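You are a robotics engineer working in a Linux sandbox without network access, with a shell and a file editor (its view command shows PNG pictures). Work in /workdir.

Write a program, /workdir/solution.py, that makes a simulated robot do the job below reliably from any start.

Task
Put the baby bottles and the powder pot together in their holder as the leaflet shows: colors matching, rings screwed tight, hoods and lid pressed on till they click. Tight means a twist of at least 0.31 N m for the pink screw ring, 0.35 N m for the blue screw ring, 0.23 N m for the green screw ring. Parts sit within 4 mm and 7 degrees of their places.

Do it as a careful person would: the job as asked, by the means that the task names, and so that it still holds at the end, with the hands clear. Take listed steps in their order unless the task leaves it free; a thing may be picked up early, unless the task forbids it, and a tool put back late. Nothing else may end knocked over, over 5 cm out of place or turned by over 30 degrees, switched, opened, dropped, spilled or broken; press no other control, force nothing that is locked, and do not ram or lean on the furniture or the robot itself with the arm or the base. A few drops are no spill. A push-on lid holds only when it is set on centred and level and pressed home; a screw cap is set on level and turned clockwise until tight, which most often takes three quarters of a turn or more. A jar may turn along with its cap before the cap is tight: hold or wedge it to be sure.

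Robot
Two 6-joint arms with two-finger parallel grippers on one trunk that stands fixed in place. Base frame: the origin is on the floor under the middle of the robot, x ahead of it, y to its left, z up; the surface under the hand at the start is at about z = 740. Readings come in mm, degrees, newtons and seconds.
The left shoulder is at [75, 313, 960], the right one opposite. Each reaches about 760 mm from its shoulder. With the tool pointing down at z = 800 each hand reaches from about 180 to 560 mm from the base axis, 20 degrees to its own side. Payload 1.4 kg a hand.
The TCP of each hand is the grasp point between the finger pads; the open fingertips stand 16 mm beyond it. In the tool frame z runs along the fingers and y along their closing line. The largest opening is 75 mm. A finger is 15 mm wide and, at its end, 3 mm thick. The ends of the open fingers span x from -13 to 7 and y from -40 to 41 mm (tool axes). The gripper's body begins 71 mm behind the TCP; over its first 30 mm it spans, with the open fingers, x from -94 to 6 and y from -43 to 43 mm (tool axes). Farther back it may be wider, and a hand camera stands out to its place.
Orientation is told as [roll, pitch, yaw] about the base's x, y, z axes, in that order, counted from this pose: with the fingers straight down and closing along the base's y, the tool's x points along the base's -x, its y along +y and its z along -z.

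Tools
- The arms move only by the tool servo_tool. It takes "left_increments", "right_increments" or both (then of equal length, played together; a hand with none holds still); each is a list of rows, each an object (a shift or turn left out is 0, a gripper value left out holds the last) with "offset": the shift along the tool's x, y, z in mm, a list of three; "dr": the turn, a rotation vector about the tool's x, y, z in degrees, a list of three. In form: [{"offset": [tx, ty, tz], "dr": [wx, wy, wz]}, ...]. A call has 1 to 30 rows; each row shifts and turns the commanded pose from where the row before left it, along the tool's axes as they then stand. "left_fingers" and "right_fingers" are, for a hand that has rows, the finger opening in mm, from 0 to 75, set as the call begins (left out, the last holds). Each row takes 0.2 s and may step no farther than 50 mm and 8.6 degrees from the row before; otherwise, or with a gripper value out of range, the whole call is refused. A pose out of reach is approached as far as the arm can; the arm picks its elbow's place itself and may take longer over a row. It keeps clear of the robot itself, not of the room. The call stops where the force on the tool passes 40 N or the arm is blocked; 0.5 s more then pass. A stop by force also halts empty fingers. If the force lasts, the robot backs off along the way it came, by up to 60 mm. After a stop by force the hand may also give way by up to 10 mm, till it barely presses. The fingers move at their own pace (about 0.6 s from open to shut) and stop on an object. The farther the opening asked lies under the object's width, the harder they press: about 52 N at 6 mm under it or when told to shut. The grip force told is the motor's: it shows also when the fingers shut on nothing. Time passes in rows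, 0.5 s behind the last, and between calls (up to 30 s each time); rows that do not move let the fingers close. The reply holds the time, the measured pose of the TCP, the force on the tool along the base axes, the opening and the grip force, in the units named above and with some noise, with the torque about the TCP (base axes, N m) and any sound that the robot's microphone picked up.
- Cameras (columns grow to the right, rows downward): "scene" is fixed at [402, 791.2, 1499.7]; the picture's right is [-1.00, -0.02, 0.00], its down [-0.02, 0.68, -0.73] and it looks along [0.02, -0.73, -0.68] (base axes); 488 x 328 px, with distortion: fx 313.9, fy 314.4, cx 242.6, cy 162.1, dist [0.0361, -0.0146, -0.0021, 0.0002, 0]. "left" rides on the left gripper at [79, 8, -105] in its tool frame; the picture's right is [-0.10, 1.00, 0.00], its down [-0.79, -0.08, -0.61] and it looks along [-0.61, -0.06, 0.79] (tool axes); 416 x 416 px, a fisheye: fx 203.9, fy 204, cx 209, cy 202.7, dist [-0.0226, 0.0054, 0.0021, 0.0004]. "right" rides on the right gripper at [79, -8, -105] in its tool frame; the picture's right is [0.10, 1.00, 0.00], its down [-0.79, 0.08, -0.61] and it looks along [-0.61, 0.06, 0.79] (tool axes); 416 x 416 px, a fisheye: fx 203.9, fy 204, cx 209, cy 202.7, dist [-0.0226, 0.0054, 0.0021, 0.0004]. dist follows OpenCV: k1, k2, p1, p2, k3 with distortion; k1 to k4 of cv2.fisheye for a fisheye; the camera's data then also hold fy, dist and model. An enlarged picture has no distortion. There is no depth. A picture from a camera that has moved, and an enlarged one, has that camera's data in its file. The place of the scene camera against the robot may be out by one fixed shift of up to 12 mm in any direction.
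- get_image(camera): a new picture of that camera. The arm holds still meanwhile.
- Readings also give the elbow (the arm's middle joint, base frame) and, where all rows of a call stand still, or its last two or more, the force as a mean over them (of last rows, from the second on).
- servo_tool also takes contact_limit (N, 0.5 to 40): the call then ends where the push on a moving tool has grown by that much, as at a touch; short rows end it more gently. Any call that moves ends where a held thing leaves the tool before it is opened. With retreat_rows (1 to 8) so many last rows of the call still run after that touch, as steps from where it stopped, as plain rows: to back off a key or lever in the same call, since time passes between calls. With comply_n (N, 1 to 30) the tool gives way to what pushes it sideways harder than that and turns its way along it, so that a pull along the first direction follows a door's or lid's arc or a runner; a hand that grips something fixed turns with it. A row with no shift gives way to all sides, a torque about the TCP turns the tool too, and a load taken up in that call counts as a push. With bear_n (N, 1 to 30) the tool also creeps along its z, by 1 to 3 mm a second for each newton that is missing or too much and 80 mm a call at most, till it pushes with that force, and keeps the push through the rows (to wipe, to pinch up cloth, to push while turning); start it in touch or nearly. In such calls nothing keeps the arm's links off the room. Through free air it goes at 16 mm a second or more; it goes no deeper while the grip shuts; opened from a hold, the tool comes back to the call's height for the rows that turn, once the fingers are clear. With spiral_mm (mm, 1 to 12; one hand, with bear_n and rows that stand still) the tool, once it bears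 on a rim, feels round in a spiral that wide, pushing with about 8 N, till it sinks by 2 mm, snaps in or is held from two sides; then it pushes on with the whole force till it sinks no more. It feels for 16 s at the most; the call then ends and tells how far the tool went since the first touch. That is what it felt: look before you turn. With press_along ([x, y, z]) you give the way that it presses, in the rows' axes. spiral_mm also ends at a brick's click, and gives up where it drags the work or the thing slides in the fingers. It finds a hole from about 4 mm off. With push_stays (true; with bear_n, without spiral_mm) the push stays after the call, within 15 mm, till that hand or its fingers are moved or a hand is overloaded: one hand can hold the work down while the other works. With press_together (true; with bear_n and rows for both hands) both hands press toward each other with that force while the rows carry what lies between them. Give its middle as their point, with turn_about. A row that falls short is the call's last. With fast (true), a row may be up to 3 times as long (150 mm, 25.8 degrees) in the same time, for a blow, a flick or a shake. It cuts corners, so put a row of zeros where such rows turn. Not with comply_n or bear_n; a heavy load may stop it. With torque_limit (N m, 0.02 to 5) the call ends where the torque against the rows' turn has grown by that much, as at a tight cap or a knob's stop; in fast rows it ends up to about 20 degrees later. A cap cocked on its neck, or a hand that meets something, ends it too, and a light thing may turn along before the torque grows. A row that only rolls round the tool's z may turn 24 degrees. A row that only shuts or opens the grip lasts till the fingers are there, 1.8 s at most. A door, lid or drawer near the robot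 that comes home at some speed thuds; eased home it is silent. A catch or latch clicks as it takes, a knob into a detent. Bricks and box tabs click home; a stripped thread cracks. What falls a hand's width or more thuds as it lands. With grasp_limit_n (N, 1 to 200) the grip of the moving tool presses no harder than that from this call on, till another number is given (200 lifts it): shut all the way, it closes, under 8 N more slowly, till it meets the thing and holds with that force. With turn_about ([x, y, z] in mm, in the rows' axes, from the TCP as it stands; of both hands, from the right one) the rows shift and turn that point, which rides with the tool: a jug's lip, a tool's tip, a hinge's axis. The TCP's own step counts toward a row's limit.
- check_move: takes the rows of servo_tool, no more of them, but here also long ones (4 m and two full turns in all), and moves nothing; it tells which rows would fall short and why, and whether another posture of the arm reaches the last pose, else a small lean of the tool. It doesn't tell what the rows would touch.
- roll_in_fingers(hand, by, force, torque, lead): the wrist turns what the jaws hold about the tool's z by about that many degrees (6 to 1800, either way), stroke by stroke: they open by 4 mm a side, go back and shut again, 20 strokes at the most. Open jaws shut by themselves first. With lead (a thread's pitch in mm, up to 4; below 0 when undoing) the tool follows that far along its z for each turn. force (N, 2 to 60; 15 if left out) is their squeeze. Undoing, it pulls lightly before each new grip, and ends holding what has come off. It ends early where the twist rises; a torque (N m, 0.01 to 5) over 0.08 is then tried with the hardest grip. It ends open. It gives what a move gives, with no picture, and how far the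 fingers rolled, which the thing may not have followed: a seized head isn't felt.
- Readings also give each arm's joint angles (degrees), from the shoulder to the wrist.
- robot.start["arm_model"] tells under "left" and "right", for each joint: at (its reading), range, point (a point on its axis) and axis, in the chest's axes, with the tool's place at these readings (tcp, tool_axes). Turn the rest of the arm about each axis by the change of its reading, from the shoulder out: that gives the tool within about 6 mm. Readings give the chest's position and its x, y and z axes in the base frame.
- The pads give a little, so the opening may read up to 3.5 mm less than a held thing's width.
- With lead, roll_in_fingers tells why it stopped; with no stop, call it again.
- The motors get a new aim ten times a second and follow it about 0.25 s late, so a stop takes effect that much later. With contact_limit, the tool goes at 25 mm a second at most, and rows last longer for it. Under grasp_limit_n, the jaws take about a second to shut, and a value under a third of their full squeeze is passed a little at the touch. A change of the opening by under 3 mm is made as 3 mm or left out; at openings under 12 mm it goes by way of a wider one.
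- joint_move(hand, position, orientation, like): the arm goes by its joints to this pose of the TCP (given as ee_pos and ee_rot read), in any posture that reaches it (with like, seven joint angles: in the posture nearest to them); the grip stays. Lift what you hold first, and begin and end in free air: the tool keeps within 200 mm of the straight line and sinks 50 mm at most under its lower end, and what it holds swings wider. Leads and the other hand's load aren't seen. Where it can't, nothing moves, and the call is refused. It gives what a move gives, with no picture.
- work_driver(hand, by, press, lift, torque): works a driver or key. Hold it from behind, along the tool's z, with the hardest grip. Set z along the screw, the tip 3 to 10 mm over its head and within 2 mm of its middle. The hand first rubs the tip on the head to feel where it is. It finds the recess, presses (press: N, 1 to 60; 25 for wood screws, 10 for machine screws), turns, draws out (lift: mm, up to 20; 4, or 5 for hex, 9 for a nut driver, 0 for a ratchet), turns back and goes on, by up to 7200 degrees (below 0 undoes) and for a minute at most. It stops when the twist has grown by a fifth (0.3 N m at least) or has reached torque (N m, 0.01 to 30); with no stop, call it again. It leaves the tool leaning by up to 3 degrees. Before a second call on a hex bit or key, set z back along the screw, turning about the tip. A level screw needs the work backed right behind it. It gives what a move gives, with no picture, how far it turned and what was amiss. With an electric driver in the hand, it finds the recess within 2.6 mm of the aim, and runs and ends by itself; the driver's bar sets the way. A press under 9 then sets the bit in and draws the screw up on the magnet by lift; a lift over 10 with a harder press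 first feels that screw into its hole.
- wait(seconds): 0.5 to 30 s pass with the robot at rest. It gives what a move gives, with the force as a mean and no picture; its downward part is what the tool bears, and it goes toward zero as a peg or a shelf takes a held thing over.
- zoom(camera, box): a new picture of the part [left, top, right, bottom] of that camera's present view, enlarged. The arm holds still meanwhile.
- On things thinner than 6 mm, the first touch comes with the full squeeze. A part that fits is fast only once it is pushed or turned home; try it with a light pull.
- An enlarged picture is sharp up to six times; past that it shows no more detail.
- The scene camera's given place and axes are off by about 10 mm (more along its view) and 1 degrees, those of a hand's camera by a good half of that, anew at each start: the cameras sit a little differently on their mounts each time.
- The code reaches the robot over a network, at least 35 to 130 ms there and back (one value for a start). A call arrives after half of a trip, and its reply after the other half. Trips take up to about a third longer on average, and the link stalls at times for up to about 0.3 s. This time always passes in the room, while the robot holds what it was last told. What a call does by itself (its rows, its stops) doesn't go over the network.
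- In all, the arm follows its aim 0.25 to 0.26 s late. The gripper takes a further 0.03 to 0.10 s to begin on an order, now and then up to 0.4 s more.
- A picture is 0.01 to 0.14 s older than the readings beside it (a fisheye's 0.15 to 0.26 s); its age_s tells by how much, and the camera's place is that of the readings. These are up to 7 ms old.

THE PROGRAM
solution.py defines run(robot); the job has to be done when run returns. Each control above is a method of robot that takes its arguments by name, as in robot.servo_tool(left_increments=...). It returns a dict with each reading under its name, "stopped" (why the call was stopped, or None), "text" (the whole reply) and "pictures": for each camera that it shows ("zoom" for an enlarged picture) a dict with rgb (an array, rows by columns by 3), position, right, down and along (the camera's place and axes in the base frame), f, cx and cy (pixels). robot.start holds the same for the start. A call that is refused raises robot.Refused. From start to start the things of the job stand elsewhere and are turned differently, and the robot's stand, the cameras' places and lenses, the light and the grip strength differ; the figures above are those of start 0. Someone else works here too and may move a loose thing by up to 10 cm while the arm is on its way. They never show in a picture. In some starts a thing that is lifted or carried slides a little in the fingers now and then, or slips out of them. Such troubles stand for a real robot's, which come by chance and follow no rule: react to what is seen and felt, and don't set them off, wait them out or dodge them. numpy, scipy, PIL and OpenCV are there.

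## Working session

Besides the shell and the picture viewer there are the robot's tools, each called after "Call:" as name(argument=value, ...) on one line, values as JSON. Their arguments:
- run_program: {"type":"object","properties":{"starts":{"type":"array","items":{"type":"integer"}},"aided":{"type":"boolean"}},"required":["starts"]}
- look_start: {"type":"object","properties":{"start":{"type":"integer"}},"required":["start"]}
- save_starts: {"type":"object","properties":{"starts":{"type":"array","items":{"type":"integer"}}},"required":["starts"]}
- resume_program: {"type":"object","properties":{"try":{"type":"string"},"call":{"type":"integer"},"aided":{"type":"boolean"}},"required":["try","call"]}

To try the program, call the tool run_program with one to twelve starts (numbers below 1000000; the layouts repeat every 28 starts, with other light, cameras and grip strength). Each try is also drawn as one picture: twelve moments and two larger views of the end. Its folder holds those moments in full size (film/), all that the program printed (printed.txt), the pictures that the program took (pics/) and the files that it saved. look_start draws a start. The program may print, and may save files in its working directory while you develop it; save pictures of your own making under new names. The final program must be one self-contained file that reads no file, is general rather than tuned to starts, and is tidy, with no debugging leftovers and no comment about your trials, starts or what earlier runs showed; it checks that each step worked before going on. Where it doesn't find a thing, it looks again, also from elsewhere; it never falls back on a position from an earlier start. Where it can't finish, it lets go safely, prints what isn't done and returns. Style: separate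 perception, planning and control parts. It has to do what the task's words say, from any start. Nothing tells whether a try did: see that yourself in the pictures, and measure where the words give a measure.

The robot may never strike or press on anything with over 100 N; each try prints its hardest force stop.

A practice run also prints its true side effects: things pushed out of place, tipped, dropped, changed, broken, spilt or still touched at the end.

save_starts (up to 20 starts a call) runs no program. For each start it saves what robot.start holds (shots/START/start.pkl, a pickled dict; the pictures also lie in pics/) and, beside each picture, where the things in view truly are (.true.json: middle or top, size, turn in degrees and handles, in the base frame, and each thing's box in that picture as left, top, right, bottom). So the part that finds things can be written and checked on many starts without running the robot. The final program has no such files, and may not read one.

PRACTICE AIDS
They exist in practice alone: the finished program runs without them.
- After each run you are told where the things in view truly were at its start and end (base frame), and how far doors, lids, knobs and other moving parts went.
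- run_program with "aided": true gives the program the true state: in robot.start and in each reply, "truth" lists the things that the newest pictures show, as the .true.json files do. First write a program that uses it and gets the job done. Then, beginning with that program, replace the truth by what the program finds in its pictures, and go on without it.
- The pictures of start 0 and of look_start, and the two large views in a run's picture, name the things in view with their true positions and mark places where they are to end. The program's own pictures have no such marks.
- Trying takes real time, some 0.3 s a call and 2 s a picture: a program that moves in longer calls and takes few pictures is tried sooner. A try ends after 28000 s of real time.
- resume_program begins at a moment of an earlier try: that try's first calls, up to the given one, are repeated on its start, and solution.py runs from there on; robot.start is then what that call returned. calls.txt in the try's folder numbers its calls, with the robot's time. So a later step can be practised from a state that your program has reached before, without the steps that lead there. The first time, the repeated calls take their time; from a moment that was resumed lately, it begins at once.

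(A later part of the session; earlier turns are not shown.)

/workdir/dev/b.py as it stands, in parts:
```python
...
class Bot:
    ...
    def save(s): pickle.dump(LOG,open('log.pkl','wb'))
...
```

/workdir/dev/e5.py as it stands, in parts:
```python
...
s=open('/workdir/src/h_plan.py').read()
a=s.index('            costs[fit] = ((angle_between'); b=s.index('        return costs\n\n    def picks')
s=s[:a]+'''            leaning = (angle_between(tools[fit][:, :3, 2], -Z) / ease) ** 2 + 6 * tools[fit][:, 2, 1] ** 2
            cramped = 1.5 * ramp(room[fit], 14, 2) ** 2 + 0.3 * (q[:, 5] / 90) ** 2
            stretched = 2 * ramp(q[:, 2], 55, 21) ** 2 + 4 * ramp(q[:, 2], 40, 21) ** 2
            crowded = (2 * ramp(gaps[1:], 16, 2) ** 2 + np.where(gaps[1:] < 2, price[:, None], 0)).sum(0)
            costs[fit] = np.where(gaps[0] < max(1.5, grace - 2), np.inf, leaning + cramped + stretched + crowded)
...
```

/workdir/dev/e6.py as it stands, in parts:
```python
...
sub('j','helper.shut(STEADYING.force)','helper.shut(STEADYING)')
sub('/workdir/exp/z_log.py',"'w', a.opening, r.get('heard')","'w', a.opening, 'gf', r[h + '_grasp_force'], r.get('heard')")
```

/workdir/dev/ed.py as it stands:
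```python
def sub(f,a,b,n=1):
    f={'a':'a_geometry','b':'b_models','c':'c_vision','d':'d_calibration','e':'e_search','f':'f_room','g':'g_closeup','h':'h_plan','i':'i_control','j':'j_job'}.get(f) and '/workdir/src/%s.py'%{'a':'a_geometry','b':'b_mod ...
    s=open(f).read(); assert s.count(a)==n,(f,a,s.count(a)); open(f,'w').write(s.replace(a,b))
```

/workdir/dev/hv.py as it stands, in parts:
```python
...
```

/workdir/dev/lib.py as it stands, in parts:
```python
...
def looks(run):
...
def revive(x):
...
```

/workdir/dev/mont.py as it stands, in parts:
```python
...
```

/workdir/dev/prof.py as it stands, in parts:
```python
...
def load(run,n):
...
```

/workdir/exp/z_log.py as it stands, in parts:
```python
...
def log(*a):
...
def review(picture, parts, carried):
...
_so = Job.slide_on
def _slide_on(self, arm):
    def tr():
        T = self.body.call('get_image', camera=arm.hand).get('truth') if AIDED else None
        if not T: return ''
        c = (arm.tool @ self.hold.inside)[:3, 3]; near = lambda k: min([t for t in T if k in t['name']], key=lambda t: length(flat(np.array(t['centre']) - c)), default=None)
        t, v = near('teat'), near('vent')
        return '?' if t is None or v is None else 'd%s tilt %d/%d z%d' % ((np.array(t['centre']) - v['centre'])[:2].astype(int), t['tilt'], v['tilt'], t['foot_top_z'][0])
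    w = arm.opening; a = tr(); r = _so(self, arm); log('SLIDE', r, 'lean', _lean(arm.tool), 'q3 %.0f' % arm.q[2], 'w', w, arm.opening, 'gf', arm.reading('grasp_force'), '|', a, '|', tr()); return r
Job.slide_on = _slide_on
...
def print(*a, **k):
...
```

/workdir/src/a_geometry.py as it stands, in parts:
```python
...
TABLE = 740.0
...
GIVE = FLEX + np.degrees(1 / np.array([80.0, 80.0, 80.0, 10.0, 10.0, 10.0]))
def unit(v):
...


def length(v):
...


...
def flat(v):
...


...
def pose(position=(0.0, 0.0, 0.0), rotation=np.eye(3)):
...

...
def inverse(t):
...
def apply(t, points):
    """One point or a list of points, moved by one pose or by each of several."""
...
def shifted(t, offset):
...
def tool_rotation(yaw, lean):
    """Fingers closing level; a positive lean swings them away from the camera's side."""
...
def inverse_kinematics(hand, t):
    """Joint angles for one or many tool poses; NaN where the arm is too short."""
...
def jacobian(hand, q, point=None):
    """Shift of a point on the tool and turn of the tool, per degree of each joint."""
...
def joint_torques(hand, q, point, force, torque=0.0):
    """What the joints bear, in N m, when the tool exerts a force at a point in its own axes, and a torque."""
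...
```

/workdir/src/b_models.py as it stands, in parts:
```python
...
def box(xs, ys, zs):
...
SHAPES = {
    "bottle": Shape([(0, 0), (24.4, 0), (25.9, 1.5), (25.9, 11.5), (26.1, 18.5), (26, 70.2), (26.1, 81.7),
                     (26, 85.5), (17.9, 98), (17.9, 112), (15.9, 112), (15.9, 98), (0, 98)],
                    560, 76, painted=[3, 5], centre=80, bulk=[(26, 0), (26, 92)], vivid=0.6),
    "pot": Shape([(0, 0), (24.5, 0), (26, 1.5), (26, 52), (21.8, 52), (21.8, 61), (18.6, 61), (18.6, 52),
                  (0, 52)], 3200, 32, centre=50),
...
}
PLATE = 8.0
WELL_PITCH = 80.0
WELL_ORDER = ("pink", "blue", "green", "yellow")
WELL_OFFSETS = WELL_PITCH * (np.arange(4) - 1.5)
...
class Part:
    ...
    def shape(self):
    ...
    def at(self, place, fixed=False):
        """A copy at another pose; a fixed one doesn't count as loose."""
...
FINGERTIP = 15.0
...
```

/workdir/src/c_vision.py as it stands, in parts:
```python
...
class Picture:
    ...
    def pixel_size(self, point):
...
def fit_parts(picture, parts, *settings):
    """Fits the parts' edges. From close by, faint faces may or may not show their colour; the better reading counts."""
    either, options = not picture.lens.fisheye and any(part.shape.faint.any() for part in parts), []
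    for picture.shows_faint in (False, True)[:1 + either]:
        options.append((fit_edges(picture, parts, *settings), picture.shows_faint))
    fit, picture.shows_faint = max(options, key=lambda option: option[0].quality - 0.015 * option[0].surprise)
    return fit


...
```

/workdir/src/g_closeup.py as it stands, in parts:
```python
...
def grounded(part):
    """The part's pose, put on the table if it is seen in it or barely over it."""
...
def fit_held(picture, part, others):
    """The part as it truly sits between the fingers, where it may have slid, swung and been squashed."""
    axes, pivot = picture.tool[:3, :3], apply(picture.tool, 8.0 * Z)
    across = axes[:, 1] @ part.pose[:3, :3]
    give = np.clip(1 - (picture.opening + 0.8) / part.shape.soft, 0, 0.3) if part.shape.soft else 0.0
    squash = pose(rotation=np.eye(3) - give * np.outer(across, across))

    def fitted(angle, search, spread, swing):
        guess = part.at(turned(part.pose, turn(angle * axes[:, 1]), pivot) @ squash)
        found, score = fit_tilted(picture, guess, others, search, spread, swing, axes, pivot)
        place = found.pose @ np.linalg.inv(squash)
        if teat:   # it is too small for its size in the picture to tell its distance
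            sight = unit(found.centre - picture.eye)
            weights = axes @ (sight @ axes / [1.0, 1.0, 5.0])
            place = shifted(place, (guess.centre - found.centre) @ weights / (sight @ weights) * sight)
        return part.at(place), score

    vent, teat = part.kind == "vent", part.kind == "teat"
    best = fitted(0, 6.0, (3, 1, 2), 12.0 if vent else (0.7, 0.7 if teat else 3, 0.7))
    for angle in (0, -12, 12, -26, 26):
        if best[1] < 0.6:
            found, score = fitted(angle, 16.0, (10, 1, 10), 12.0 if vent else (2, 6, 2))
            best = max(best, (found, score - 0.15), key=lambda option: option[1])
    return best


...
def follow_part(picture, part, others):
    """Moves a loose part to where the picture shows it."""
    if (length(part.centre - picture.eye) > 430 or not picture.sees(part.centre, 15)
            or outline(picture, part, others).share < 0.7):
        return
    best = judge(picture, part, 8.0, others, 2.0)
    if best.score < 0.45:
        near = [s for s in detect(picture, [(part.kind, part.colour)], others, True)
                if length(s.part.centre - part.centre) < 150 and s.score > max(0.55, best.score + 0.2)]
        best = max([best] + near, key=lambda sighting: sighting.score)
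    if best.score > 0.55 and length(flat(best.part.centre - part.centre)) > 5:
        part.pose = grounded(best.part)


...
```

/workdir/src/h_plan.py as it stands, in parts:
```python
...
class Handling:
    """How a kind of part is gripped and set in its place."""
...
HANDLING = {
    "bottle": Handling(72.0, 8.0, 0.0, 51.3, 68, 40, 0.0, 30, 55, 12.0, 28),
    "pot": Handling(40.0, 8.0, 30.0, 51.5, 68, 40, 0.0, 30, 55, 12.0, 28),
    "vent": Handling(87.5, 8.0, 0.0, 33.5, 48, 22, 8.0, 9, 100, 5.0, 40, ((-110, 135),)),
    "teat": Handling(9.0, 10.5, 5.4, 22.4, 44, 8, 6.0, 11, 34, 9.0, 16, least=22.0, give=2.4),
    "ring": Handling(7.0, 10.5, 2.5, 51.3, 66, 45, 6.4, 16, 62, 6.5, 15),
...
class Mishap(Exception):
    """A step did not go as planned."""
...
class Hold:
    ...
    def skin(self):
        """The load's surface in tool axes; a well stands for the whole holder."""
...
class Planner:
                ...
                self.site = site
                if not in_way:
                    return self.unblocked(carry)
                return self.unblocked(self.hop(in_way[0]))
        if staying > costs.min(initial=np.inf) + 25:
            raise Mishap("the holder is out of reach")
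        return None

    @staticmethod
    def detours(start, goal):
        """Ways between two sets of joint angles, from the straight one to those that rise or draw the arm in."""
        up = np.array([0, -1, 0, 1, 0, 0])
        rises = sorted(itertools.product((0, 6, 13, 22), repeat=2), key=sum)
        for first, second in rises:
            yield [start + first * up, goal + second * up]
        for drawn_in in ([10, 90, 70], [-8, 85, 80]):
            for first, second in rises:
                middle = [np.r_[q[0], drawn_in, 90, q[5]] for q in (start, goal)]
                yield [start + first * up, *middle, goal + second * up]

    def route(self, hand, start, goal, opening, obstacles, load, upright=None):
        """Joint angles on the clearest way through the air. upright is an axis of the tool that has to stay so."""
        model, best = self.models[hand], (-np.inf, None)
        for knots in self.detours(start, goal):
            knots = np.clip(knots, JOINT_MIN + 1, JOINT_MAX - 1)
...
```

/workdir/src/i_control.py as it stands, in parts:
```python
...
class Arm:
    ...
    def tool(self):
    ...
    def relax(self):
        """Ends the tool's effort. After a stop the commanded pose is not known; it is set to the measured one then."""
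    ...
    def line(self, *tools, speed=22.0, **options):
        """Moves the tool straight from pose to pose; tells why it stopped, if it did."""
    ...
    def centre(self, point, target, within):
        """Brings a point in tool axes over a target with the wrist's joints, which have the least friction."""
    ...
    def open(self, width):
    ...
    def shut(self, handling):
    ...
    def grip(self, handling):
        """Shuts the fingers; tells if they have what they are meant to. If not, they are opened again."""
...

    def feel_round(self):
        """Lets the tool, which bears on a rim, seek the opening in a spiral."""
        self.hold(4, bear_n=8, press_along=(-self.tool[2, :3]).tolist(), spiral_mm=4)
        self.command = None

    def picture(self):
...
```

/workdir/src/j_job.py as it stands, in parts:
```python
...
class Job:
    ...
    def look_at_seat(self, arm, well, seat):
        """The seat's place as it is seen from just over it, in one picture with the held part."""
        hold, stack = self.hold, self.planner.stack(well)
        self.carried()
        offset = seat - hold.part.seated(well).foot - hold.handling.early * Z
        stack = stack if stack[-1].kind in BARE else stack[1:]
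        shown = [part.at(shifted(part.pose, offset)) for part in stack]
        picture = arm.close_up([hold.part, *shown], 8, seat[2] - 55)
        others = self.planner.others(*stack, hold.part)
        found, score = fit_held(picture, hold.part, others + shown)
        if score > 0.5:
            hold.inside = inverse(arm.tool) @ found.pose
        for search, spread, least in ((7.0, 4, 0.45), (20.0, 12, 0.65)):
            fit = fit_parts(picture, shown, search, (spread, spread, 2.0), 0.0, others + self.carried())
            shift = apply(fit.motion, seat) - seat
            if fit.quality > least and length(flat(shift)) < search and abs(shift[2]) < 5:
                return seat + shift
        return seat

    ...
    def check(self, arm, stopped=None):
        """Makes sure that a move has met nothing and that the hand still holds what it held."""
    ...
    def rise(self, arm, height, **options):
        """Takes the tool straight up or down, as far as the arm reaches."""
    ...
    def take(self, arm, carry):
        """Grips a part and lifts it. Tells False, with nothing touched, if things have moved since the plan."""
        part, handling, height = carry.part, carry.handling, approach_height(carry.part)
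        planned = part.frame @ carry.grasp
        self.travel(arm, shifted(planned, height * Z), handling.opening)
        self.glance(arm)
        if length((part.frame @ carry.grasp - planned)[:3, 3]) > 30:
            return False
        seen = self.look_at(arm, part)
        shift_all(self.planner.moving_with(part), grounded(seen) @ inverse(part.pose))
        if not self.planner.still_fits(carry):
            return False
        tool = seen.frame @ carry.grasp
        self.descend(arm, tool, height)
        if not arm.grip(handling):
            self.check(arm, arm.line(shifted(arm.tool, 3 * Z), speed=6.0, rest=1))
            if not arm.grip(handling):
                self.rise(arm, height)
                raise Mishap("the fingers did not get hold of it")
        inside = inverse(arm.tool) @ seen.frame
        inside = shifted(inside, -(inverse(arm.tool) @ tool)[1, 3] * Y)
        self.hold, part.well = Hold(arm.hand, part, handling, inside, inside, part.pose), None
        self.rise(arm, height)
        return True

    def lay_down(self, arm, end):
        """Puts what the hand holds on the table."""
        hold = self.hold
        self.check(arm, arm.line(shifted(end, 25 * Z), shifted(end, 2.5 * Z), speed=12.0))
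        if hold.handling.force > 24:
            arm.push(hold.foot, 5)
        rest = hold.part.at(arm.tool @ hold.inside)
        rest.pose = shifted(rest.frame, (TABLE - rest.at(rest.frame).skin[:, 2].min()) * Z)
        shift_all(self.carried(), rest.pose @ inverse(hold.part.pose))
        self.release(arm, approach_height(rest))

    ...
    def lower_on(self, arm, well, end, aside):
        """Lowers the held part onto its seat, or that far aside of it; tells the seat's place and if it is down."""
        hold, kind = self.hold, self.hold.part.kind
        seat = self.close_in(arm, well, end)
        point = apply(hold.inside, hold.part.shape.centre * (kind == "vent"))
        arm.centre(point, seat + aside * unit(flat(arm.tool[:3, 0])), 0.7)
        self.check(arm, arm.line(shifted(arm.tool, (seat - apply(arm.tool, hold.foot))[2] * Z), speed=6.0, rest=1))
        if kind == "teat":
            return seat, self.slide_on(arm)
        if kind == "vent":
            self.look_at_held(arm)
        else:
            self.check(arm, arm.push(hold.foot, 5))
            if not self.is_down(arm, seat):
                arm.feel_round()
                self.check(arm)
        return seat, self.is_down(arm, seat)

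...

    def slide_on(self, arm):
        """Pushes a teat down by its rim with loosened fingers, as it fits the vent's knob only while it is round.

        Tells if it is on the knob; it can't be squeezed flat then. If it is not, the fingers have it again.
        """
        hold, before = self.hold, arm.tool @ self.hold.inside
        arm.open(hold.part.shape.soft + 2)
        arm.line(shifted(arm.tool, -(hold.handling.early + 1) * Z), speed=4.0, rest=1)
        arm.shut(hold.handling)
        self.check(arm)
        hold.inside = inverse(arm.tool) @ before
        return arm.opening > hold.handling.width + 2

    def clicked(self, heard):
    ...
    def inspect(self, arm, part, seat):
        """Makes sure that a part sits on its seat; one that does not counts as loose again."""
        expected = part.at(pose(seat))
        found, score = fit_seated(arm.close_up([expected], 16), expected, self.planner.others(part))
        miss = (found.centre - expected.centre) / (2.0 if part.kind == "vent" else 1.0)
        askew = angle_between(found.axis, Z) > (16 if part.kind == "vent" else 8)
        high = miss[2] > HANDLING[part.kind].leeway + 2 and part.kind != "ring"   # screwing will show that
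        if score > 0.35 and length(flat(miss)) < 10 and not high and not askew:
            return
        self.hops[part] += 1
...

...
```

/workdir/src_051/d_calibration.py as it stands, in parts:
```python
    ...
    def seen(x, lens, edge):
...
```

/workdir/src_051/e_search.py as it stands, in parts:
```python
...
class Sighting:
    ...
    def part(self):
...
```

View /workdir/view/a.png

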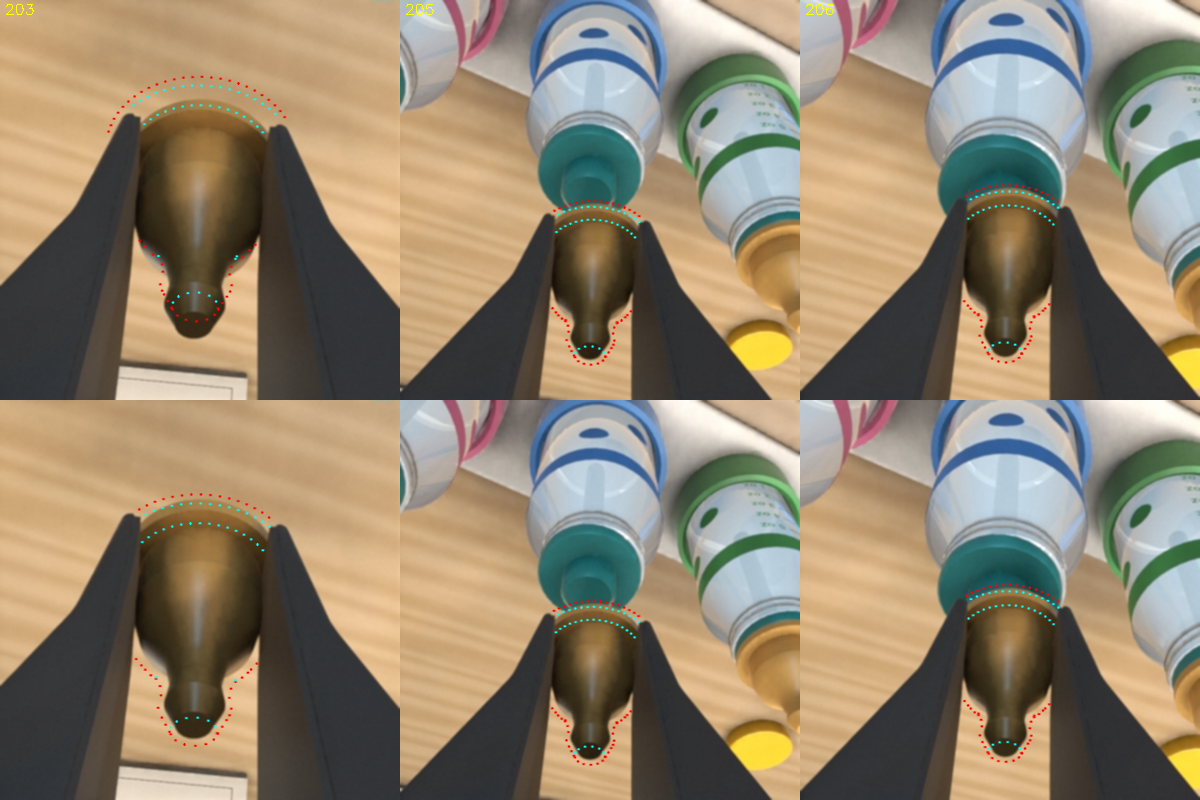

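```bash
cd /workdir/runs/057_start44; cat pics/498_left.json | head -c 600; echo; ls pics | grep png | sort -n | awk -F_ '$1>=470 && $1<=520' | tr '\n' ' '; python3 - <<'EOF'
from PIL import Image
import glob,json
ims=[Image.open('pics/%s.png'%n).resize((480,480)) for n in ('502_zoom','504_zoom')]
im=Image.open('pics/510_left.png').crop((140,110,280,250)).resize((480,480),Image.BICUBIC)
o=Image.new('RGB',(1440,480)); [o.paste(i,(480*k,0)) for k,i in enumerate(ims+[im])]; o.save('/workdir/view/a.png')
EOF
ls pics | grep 510; cat pics/510_left.true.json 2>/dev/null | head -c 1500
```

```text
{"position": [313.8, 75.0, 1021.7], "right": [0.3246, 0.9458, -0.0093], "down": [0.7143, -0.2387, 0.6579], "along": [0.62, -0.2203, -0.7531], "f": 203.9, "cx": 209.0, "cy": 202.7, "fy": 204.0, "dist": [-0.0226, 0.0054, 0.0021, 0.0004], "model": "fisheye", "age_s": 0.191}
470_zoom.png 478_left.png 479_zoom.png 486_left.png 487_zoom.png 498_left.png 499_zoom.png 500_zoom.png 502_zoom.png 504_zoom.png 510_left.png 514_left.png 517_zoom.png 520_left.png 510_left.json
510_left.png
```

View /workdir/view/a.png

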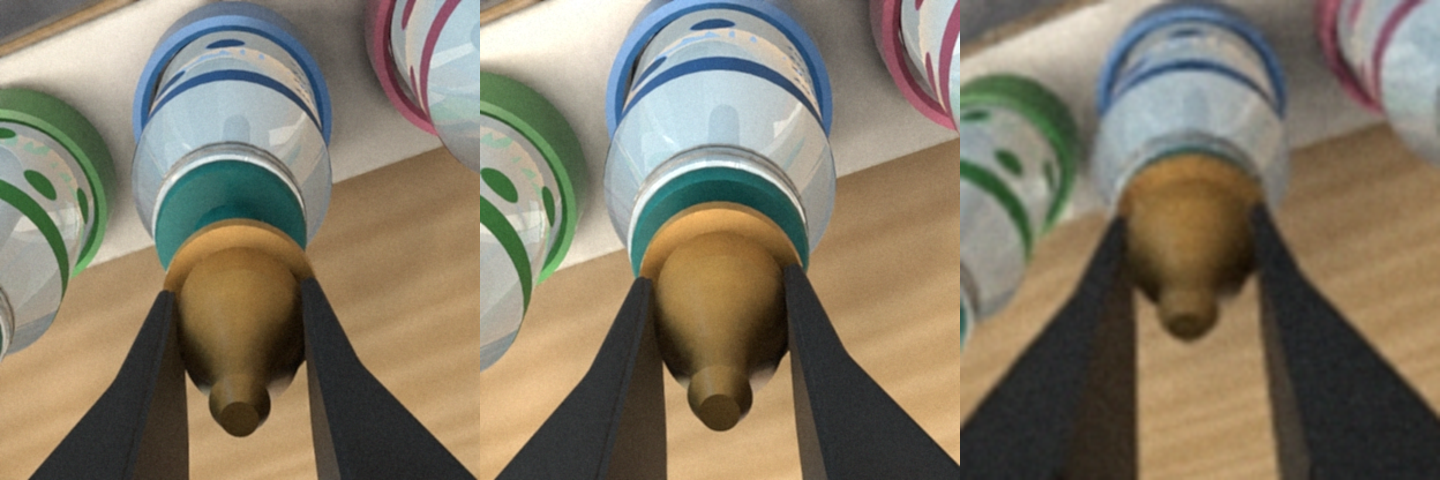

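```bash
cd /workdir/runs/057_start44; python3 - <<'EOF'
from PIL import Image
import glob,json,re
F=sorted(glob.glob('pics/*.json'),key=lambda f:int(re.findall(r'\d+',f)[0]))
for f in F:
    n=int(re.findall(r'\d+',f)[0])
    if 517<n<565: print(f,json.load(open(f))['position'])
EOF
```

```text
pics/520_left.json [268.6, 268.6, 905.8]
pics/521_zoom.json [268.1, 268.8, 905.4]
pics/532_left.json [285.2, 81.7, 1020.2]
pics/533_zoom.json [285.1, 81.7, 1020.2]
pics/534_zoom.json [285.1, 81.7, 1020.2]
pics/536_zoom.json [244.5, 128.1, 1023.0]
pics/538_zoom.json [246.7, 129.0, 1000.5]
pics/543_left.json [245.1, 129.1, 991.4]
pics/553_left.json [222.0, 323.0, 1089.2]
pics/554_right.json [225.9, -295.8, 1095.3]
pics/556_left.json [271.3, 315.8, 1095.3]
pics/557_right.json [287.6, -281.2, 1103.2]
pics/559_left.json [205.9, 432.3, 1091.8]
pics/560_right.json [218.2, -178.7, 1098.8]
pics/563_left.json [390.0, 558.4, 1109.7]
pics/564_right.json [381.3, -57.3, 1109.0]
```

```bash
cd /workdir/runs/057_start44; python3 - <<'EOF'
from PIL import Image
ims=[Image.open('pics/%s.png'%n).resize((480,480)) for n in ('533_zoom','538_zoom')]
im=Image.open('pics/543_left.png').crop((140,110,280,250)).resize((480,480),Image.BICUBIC)
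o=Image.new('RGB',(1440,480)); [o.paste(i,(480*k,0)) for k,i in enumerate(ims+[im])]; o.save('/workdir/view/a.png')
EOF
sed -n 478,488p log.txt | cut -c1-230
```

```text
 763.5 #477    ~ judge pic148 Sight 0.92 amber teat@[375.3 253.5 743.3]/0 d[ 9.4  1.3 -4.7] [rubber teat [376.0, 250.0, 758.0] yaw -133.0 tilt 0 z[740.0, 776.0]]
 771.3 #481    centre [ 6.5 -1.5  1.1] -> [-0.1 -0.2  0.7] 2
 771.3 #481    DESC [ 0.1  0.2 -0.7] q3 117 droop [-0.1 -0.4 -0.2  0.1 -0.  -0.2] calls 4 grace 0.0
 774.0 #482    . l 6 grasp_limit_n=8 left_fingers=22.0 T[372.  254.  755.3] yaw -9 lean 0 F [-0.37, 0.02, -0.1] M [0.02, -0.04, -0.02] w 22.0 gf 0.0  stopped in row 6 (left hand): the held thing left the tool; the comman 
 775.8 #483    . l 6 grasp_limit_n=8 left_fingers=22.0 T[372.5 254.  755.2] yaw -9 lean 0 F [0.05, 0.02, 0.33] M [-0.02, -0.01, 0.01] w 23.0 gf 4.6   
 777.7 #485    take -> True 
 777.7 #485  seat L pink well@[343.  121.1 768. ]/0
 777.7 #485    sight_seat L pink well@[343.  121.1 768. ]/0
 780.8 #487      look_at_held L
 780.8 #488        ~ fit_tilted pic150 amber teat@[369.7  77.9 911.6]/1 d[-1.4  0.3 -6.1] score 0.72 [rubber teat [378.0, 76.0, 918.0] yaw -133.0 tilt 2 z[900.0, 937.0]]
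 780.8 #488        look_at_held -> None inside [-0.9  0.3 25.4] axis [  -2.   -1. -100.]
```

View /workdir/view/a.png

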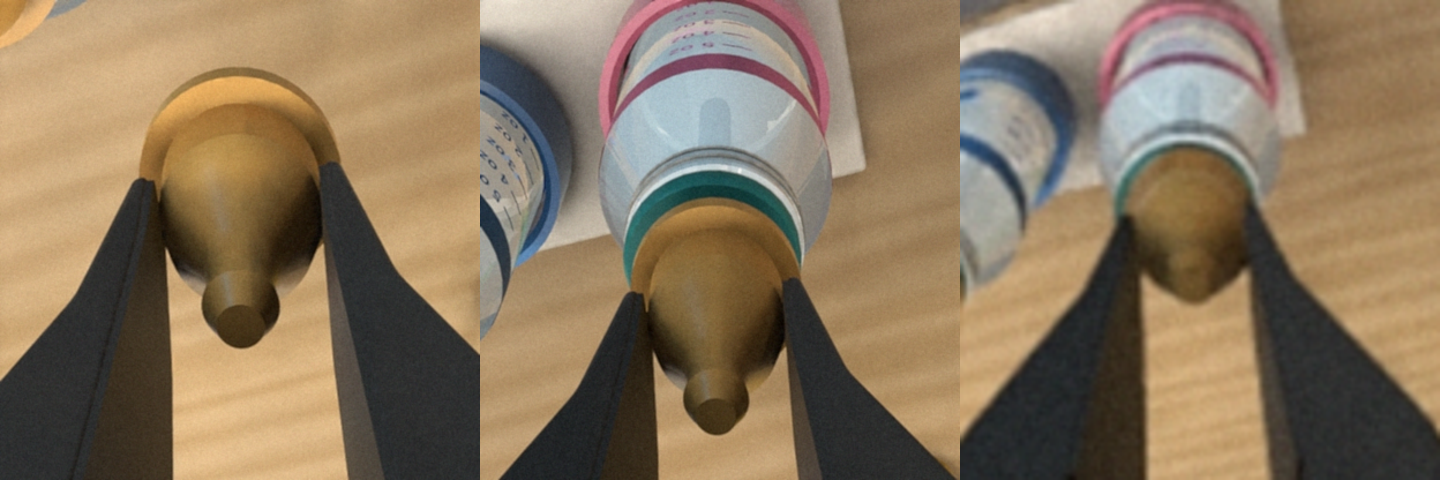

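```bash
cd /workdir/dev; cat > /tmp/e.py <<'EOF'
from ed import sub
sub('h','''Handling(9.0, 10.5, 5.4, 22.4, 44, 8, 6.0, 11, 34, 9.0, 16, least=22.0, give=2.4)''','''Handling(9.0, 10.5, 9.0, 22.4, 44, 8, 7.0, 10, 33, 5.5, 9, least=22.0, give=2.4)''')
sub('i','''    def feel_round(self):''','''    def bear_down(self, depth):
        """Lowers the tool that far or till something holds it up, and leaves it resting there."""
        self.line(shifted(self.tool, -depth * Z), speed=5.0, rest=2)
        self.command = None
        self.relax()

    def feel_round(self):''')
sub('j','''        if not arm.grip(handling):
            self.check(arm, arm.line(shifted(arm.tool, 3 * Z), speed=6.0, rest=1))
            if not arm.grip(handling):
                self.rise(arm, height)
                raise Mishap("the fingers did not get hold of it")
        inside = inverse(arm.tool) @ seen.frame
''','''        place = self.rest_on_rim(arm, seen.frame, 11.0) if handling is HANDLING["teat"] else seen.frame
        if not arm.grip(handling):
            self.rise(arm, height)
            raise Mishap("the fingers did not get hold of it")
        inside = inverse(arm.tool) @ place
''')
sub('j','''    def lay_down(self, arm, end):''','''    @staticmethod
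    def rest_on_rim(arm, place, depth):
        """Slides the fingers loosely down a teat till their tips bear on its rim; tells the teat's pose then."""
        arm.open(SHAPES["teat"].soft + 1)
        arm.bear_down(depth)
        tips = apply(arm.tool, np.array(box([-7.5, 7.5], [0], [FINGERTIP])))
        return shifted(place, (tips[:, 2].min() - TEAT_RIM - place[2, 3]) * Z)

    def lay_down(self, arm, end):''')
sub('j','''        """Pushes a teat down by its rim with loosened fingers, as it fits the vent's knob only while it is round.

        Tells if it is on the knob; it can't be squeezed flat then. If it is not, the fingers have it again.
        """
        hold, before = self.hold, arm.tool @ self.hold.inside
        arm.open(hold.part.shape.soft + 2)
        arm.line(shifted(arm.tool, -(hold.handling.early + 1) * Z), speed=4.0, rest=1)
        arm.shut(hold.handling)
        self.check(arm)
        hold.inside = inverse(arm.tool) @ before
        return arm.opening > hold.handling.width + 2
''','''        """Pushes a teat down by its rim, as it fits the vent's knob only while it is round.

        Tells if it is on the knob; it can't be squeezed flat then. If it is not, the fingers have it again.
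        """
        hold, place = self.hold, arm.tool @ self.hold.inside
        place = self.rest_on_rim(arm, place, place[2, 3] - seat[2] + hold.handling.early + 3)
        arm.shut(hold.handling)
        self.check(arm)
        hold.inside = inverse(arm.tool) @ place
        return arm.opening > hold.handling.width + 1.2
''')
sub('j','def slide_on(self, arm):','def slide_on(self, arm, seat):')
sub('j','self.slide_on(arm)','self.slide_on(arm, seat)')
sub('j','''        arm.centre(point, seat + aside * unit(flat(arm.tool[:3, 0])), 0.7)
''','''        aside = aside * unit(flat(arm.tool[:3, 0]))
        arm.centre(point, seat + aside, 0.7)
        if kind == "teat":
            seat = self.look_at_seat(arm, well, seat)
            arm.centre(point, seat + aside, 0.7)
''')
sub('j','((7.0, 4, 0.45), (20.0, 12, 0.65))','((7.0, 4, 0.45), (20.0, 12, 0.52))')
sub('j','''part.kind != "ring"   # screwing will show that''','''part.kind not in ("ring", "teat")''')
sub('b','''PLATE = 8.0
''','''PLATE = 8.0
TEAT_RIM = 2.5
''')
sub('g','''    give = np.clip(1 - (picture.opening + 0.8) / part.shape.soft, 0, 0.3) if part.shape.soft else 0.0
''','''    soft = 0.6 * part.shape.soft < picture.opening < part.shape.soft - 0.8
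    give = 1 - (picture.opening + 0.8) / part.shape.soft if soft else 0.0
''')
sub('g','''        if teat:   # it is too small for its size in the picture to tell its distance
            sight = unit(found.centre - picture.eye)
            weights = axes @ (sight @ axes / [1.0, 1.0, 5.0])
            place = shifted(place, (guess.centre - found.centre) @ weights / (sight @ weights) * sight)
''','''        if teat:   # its size in the picture hardly tells its distance, but its rim lies against the fingertips
            sight = found.centre - picture.eye
            place = shifted(place, (guess.centre - found.centre) @ guess.axis / (sight @ guess.axis) * sight)
''')
sub('g','''    if best.score > 0.55 and length(flat(best.part.centre - part.centre)) > 5:
        part.pose = grounded(best.part)
''','''    found = best.part
    gap, sight = found.skin[:, 2].min() - TABLE, found.centre - picture.eye
    place = shifted(found.pose, -gap / sight[2] * sight) if 4 < gap < 25 and part.kind != "vent" else grounded(found)
    if best.score > 0.55 and length(part.at(place).centre - part.centre) > 5:
        part.pose = place
''')
sub('c','''    either, options = not picture.lens.fisheye and any(part.shape.faint.any() for part in parts), []
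''','''    either, options = any(part.shape.faint.any() and picture.pixel_size(part.centre) < 1.0 for part in parts), []
''')
f='/workdir/exp/z_log.py'; s=open(f).read()
s=s.replace("def _slide_on(self, arm):","def _slide_on(self, arm, seat):").replace("r = _so(self, arm); log('SLIDE', r,","z = (arm.tool @ self.hold.inside)[2, 3] - seat[2] + 7; r = _so(self, arm, seat); log('SLIDE', r, 'z %.1f %.1f' % (z, (arm.tool @ self.hold.inside)[2, 3] - seat[2] + 7),")
s=s.replace("""return '?' if t is None or v is None else 'd%s tilt %d/%d z%d' % ((np.array(t['centre']) - v['centre'])[:2].astype(int),""","""ax = unit(flat(arm.tool[:3, 0])); R = np.array([ax, np.cross(Z, ax)])
        return '?' if t is None or v is None else 'd%s tilt %d/%d z%d' % ((R @ (np.array(t['centre']) - v['centre'])).round().astype(int),""")
s=s.replace("w = arm.opening; a = tr();","w = arm.opening; a = tr(); log('before', a);")
open(f,'w').write(s)
EOF
PYTHONPATH=. python3 /tmp/e.py
OMP_NUM_THREADS=1 python3 - <<'EOF'
from lib import *
for p in ([330,-40,885],[340,100,885],[480,-300,760],[380,-430,760]):
    q=inverse_kinematics('right',pose(p,tool_rotation(0.,0.))); J=jacobian('right',q)
    print(p,q.round(),'mm per 10N',(J@(GIVE*joint_torques('right',q,np.zeros(3),-10*Z,0.0)))[:3].round(1))
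# re-run the glance that lifted the teat
x=[l for l in looks('057_start44') if l['n']==299][0]; pic,P=revive(x); t=min([p for p in P if p.kind=='teat'],key=lambda p:length(p.centre-pic.eye)); print(t.centre); review(pic,P,[]); print(t.centre)
x=[l for l in looks('057_start68') if l['n']==243][0]; pic,P=revive(x); t=min([p for p in P if p.kind=='teat'],key=lambda p:length(p.centre-pic.eye)); print(t.centre); review(pic,P,[]); print(t.centre)
EOF
OMP_NUM_THREADS=1 python3 hv.py 057_start44 298
```

```text
[330, -40, 885] [40. 33. 84. 63. 90. 40.] mm per 10N [  0.6  -6.1 -25.2]
[340, 100, 885] [51. nan nan nan 90. 51.] mm per 10N [nan nan nan]
[480, -300, 760] [ 0. 55. 74. 50. 90. -0.] mm per 10N [ -8.1   0.  -28.4]
[380, -430, 760] [-20.  41. 103.  37.  90. -20.] mm per 10N [ -5.1   4.7 -19.6]
[ 479.14 -146.73  748.  ]
[ 495.42 -131.45  748.  ]
[364.5 291.6 748. ]
[382.3  270.04 748.  ]
298 w 11.2 d [-0.16  0.14 -0.  ] tilt 0.3523439156674665 0.9536661194721664
```

```bash
cd /workdir; ls; wc -l src/*.py; ls exp dev | head -100; cat dev/build.sh
```

```text
bak
dev
exp
log.txt
looks.pkl
pics
runs
shots
solution.py
src
src_051
src_old
start0
view
   216 src/a_geometry.py
   261 src/b_models.py
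   299 src/c_vision.py
   105 src/d_calibration.py
   208 src/e_search.py
   119 src/f_room.py
   145 src/g_closeup.py
   519 src/h_plan.py
   270 src/i_control.py
   662 src/j_job.py
  2804 total
dev:
b.py
b40.py
b41.py
b42.py
b43.py
b44.py
band.py
bb.py
bias.py
build.sh
cal2.pkl
cal20.pkl
cal8.pkl
calb2.pkl
calb20.pkl
calb8.pkl
cc.py
cm.py
col.py
dc.py
dr.py
e1.py
e2.py
e3.py
e4.py
e5.py
e6.py
e60.py
e61.py
e62.py
e_1.py
ed.py
fh.py
fh_new.py
fing.py
flex.py
fm.py
fr.py
frp.py
g3.py
gate.py
gate2.py
gate3.py
gv.py
hf.py
hf2.py
hs.py
hue.pkl
hue.py
hv.py
k.py
kin0.py
lam.py
lay.py
lg.sh
lib.py
lk.py
miss.py
mm.py
mont.py
mt.py
mt2.py
mt3.py
near.py
o1.txt
o2.txt
o3.txt
o4.txt
p1.py
p2.py
p3.py
p4.py
pl.py
pnp.py
prof.py
rect.py
reg.py
reg2.py
reg3.py
rel.py
rel2.py
repnp.py
rm.py
rm2.py
room0.pkl
room1.pkl
room10.pkl
room11.pkl
room12.pkl
room13.pkl
room14.pkl
room15.pkl
room16.pkl
room17.pkl
room18.pkl
room19.pkl
room2.pkl
room20.pkl
room21.pkl
#!/bin/bash
# usage: build.sh [extra files]
cd /workdir; cat src/[a-y]_*.py "$@" > solution.py; python3 -c "import ast;ast.parse(open('solution.py').read())" && wc -l solution.py
```

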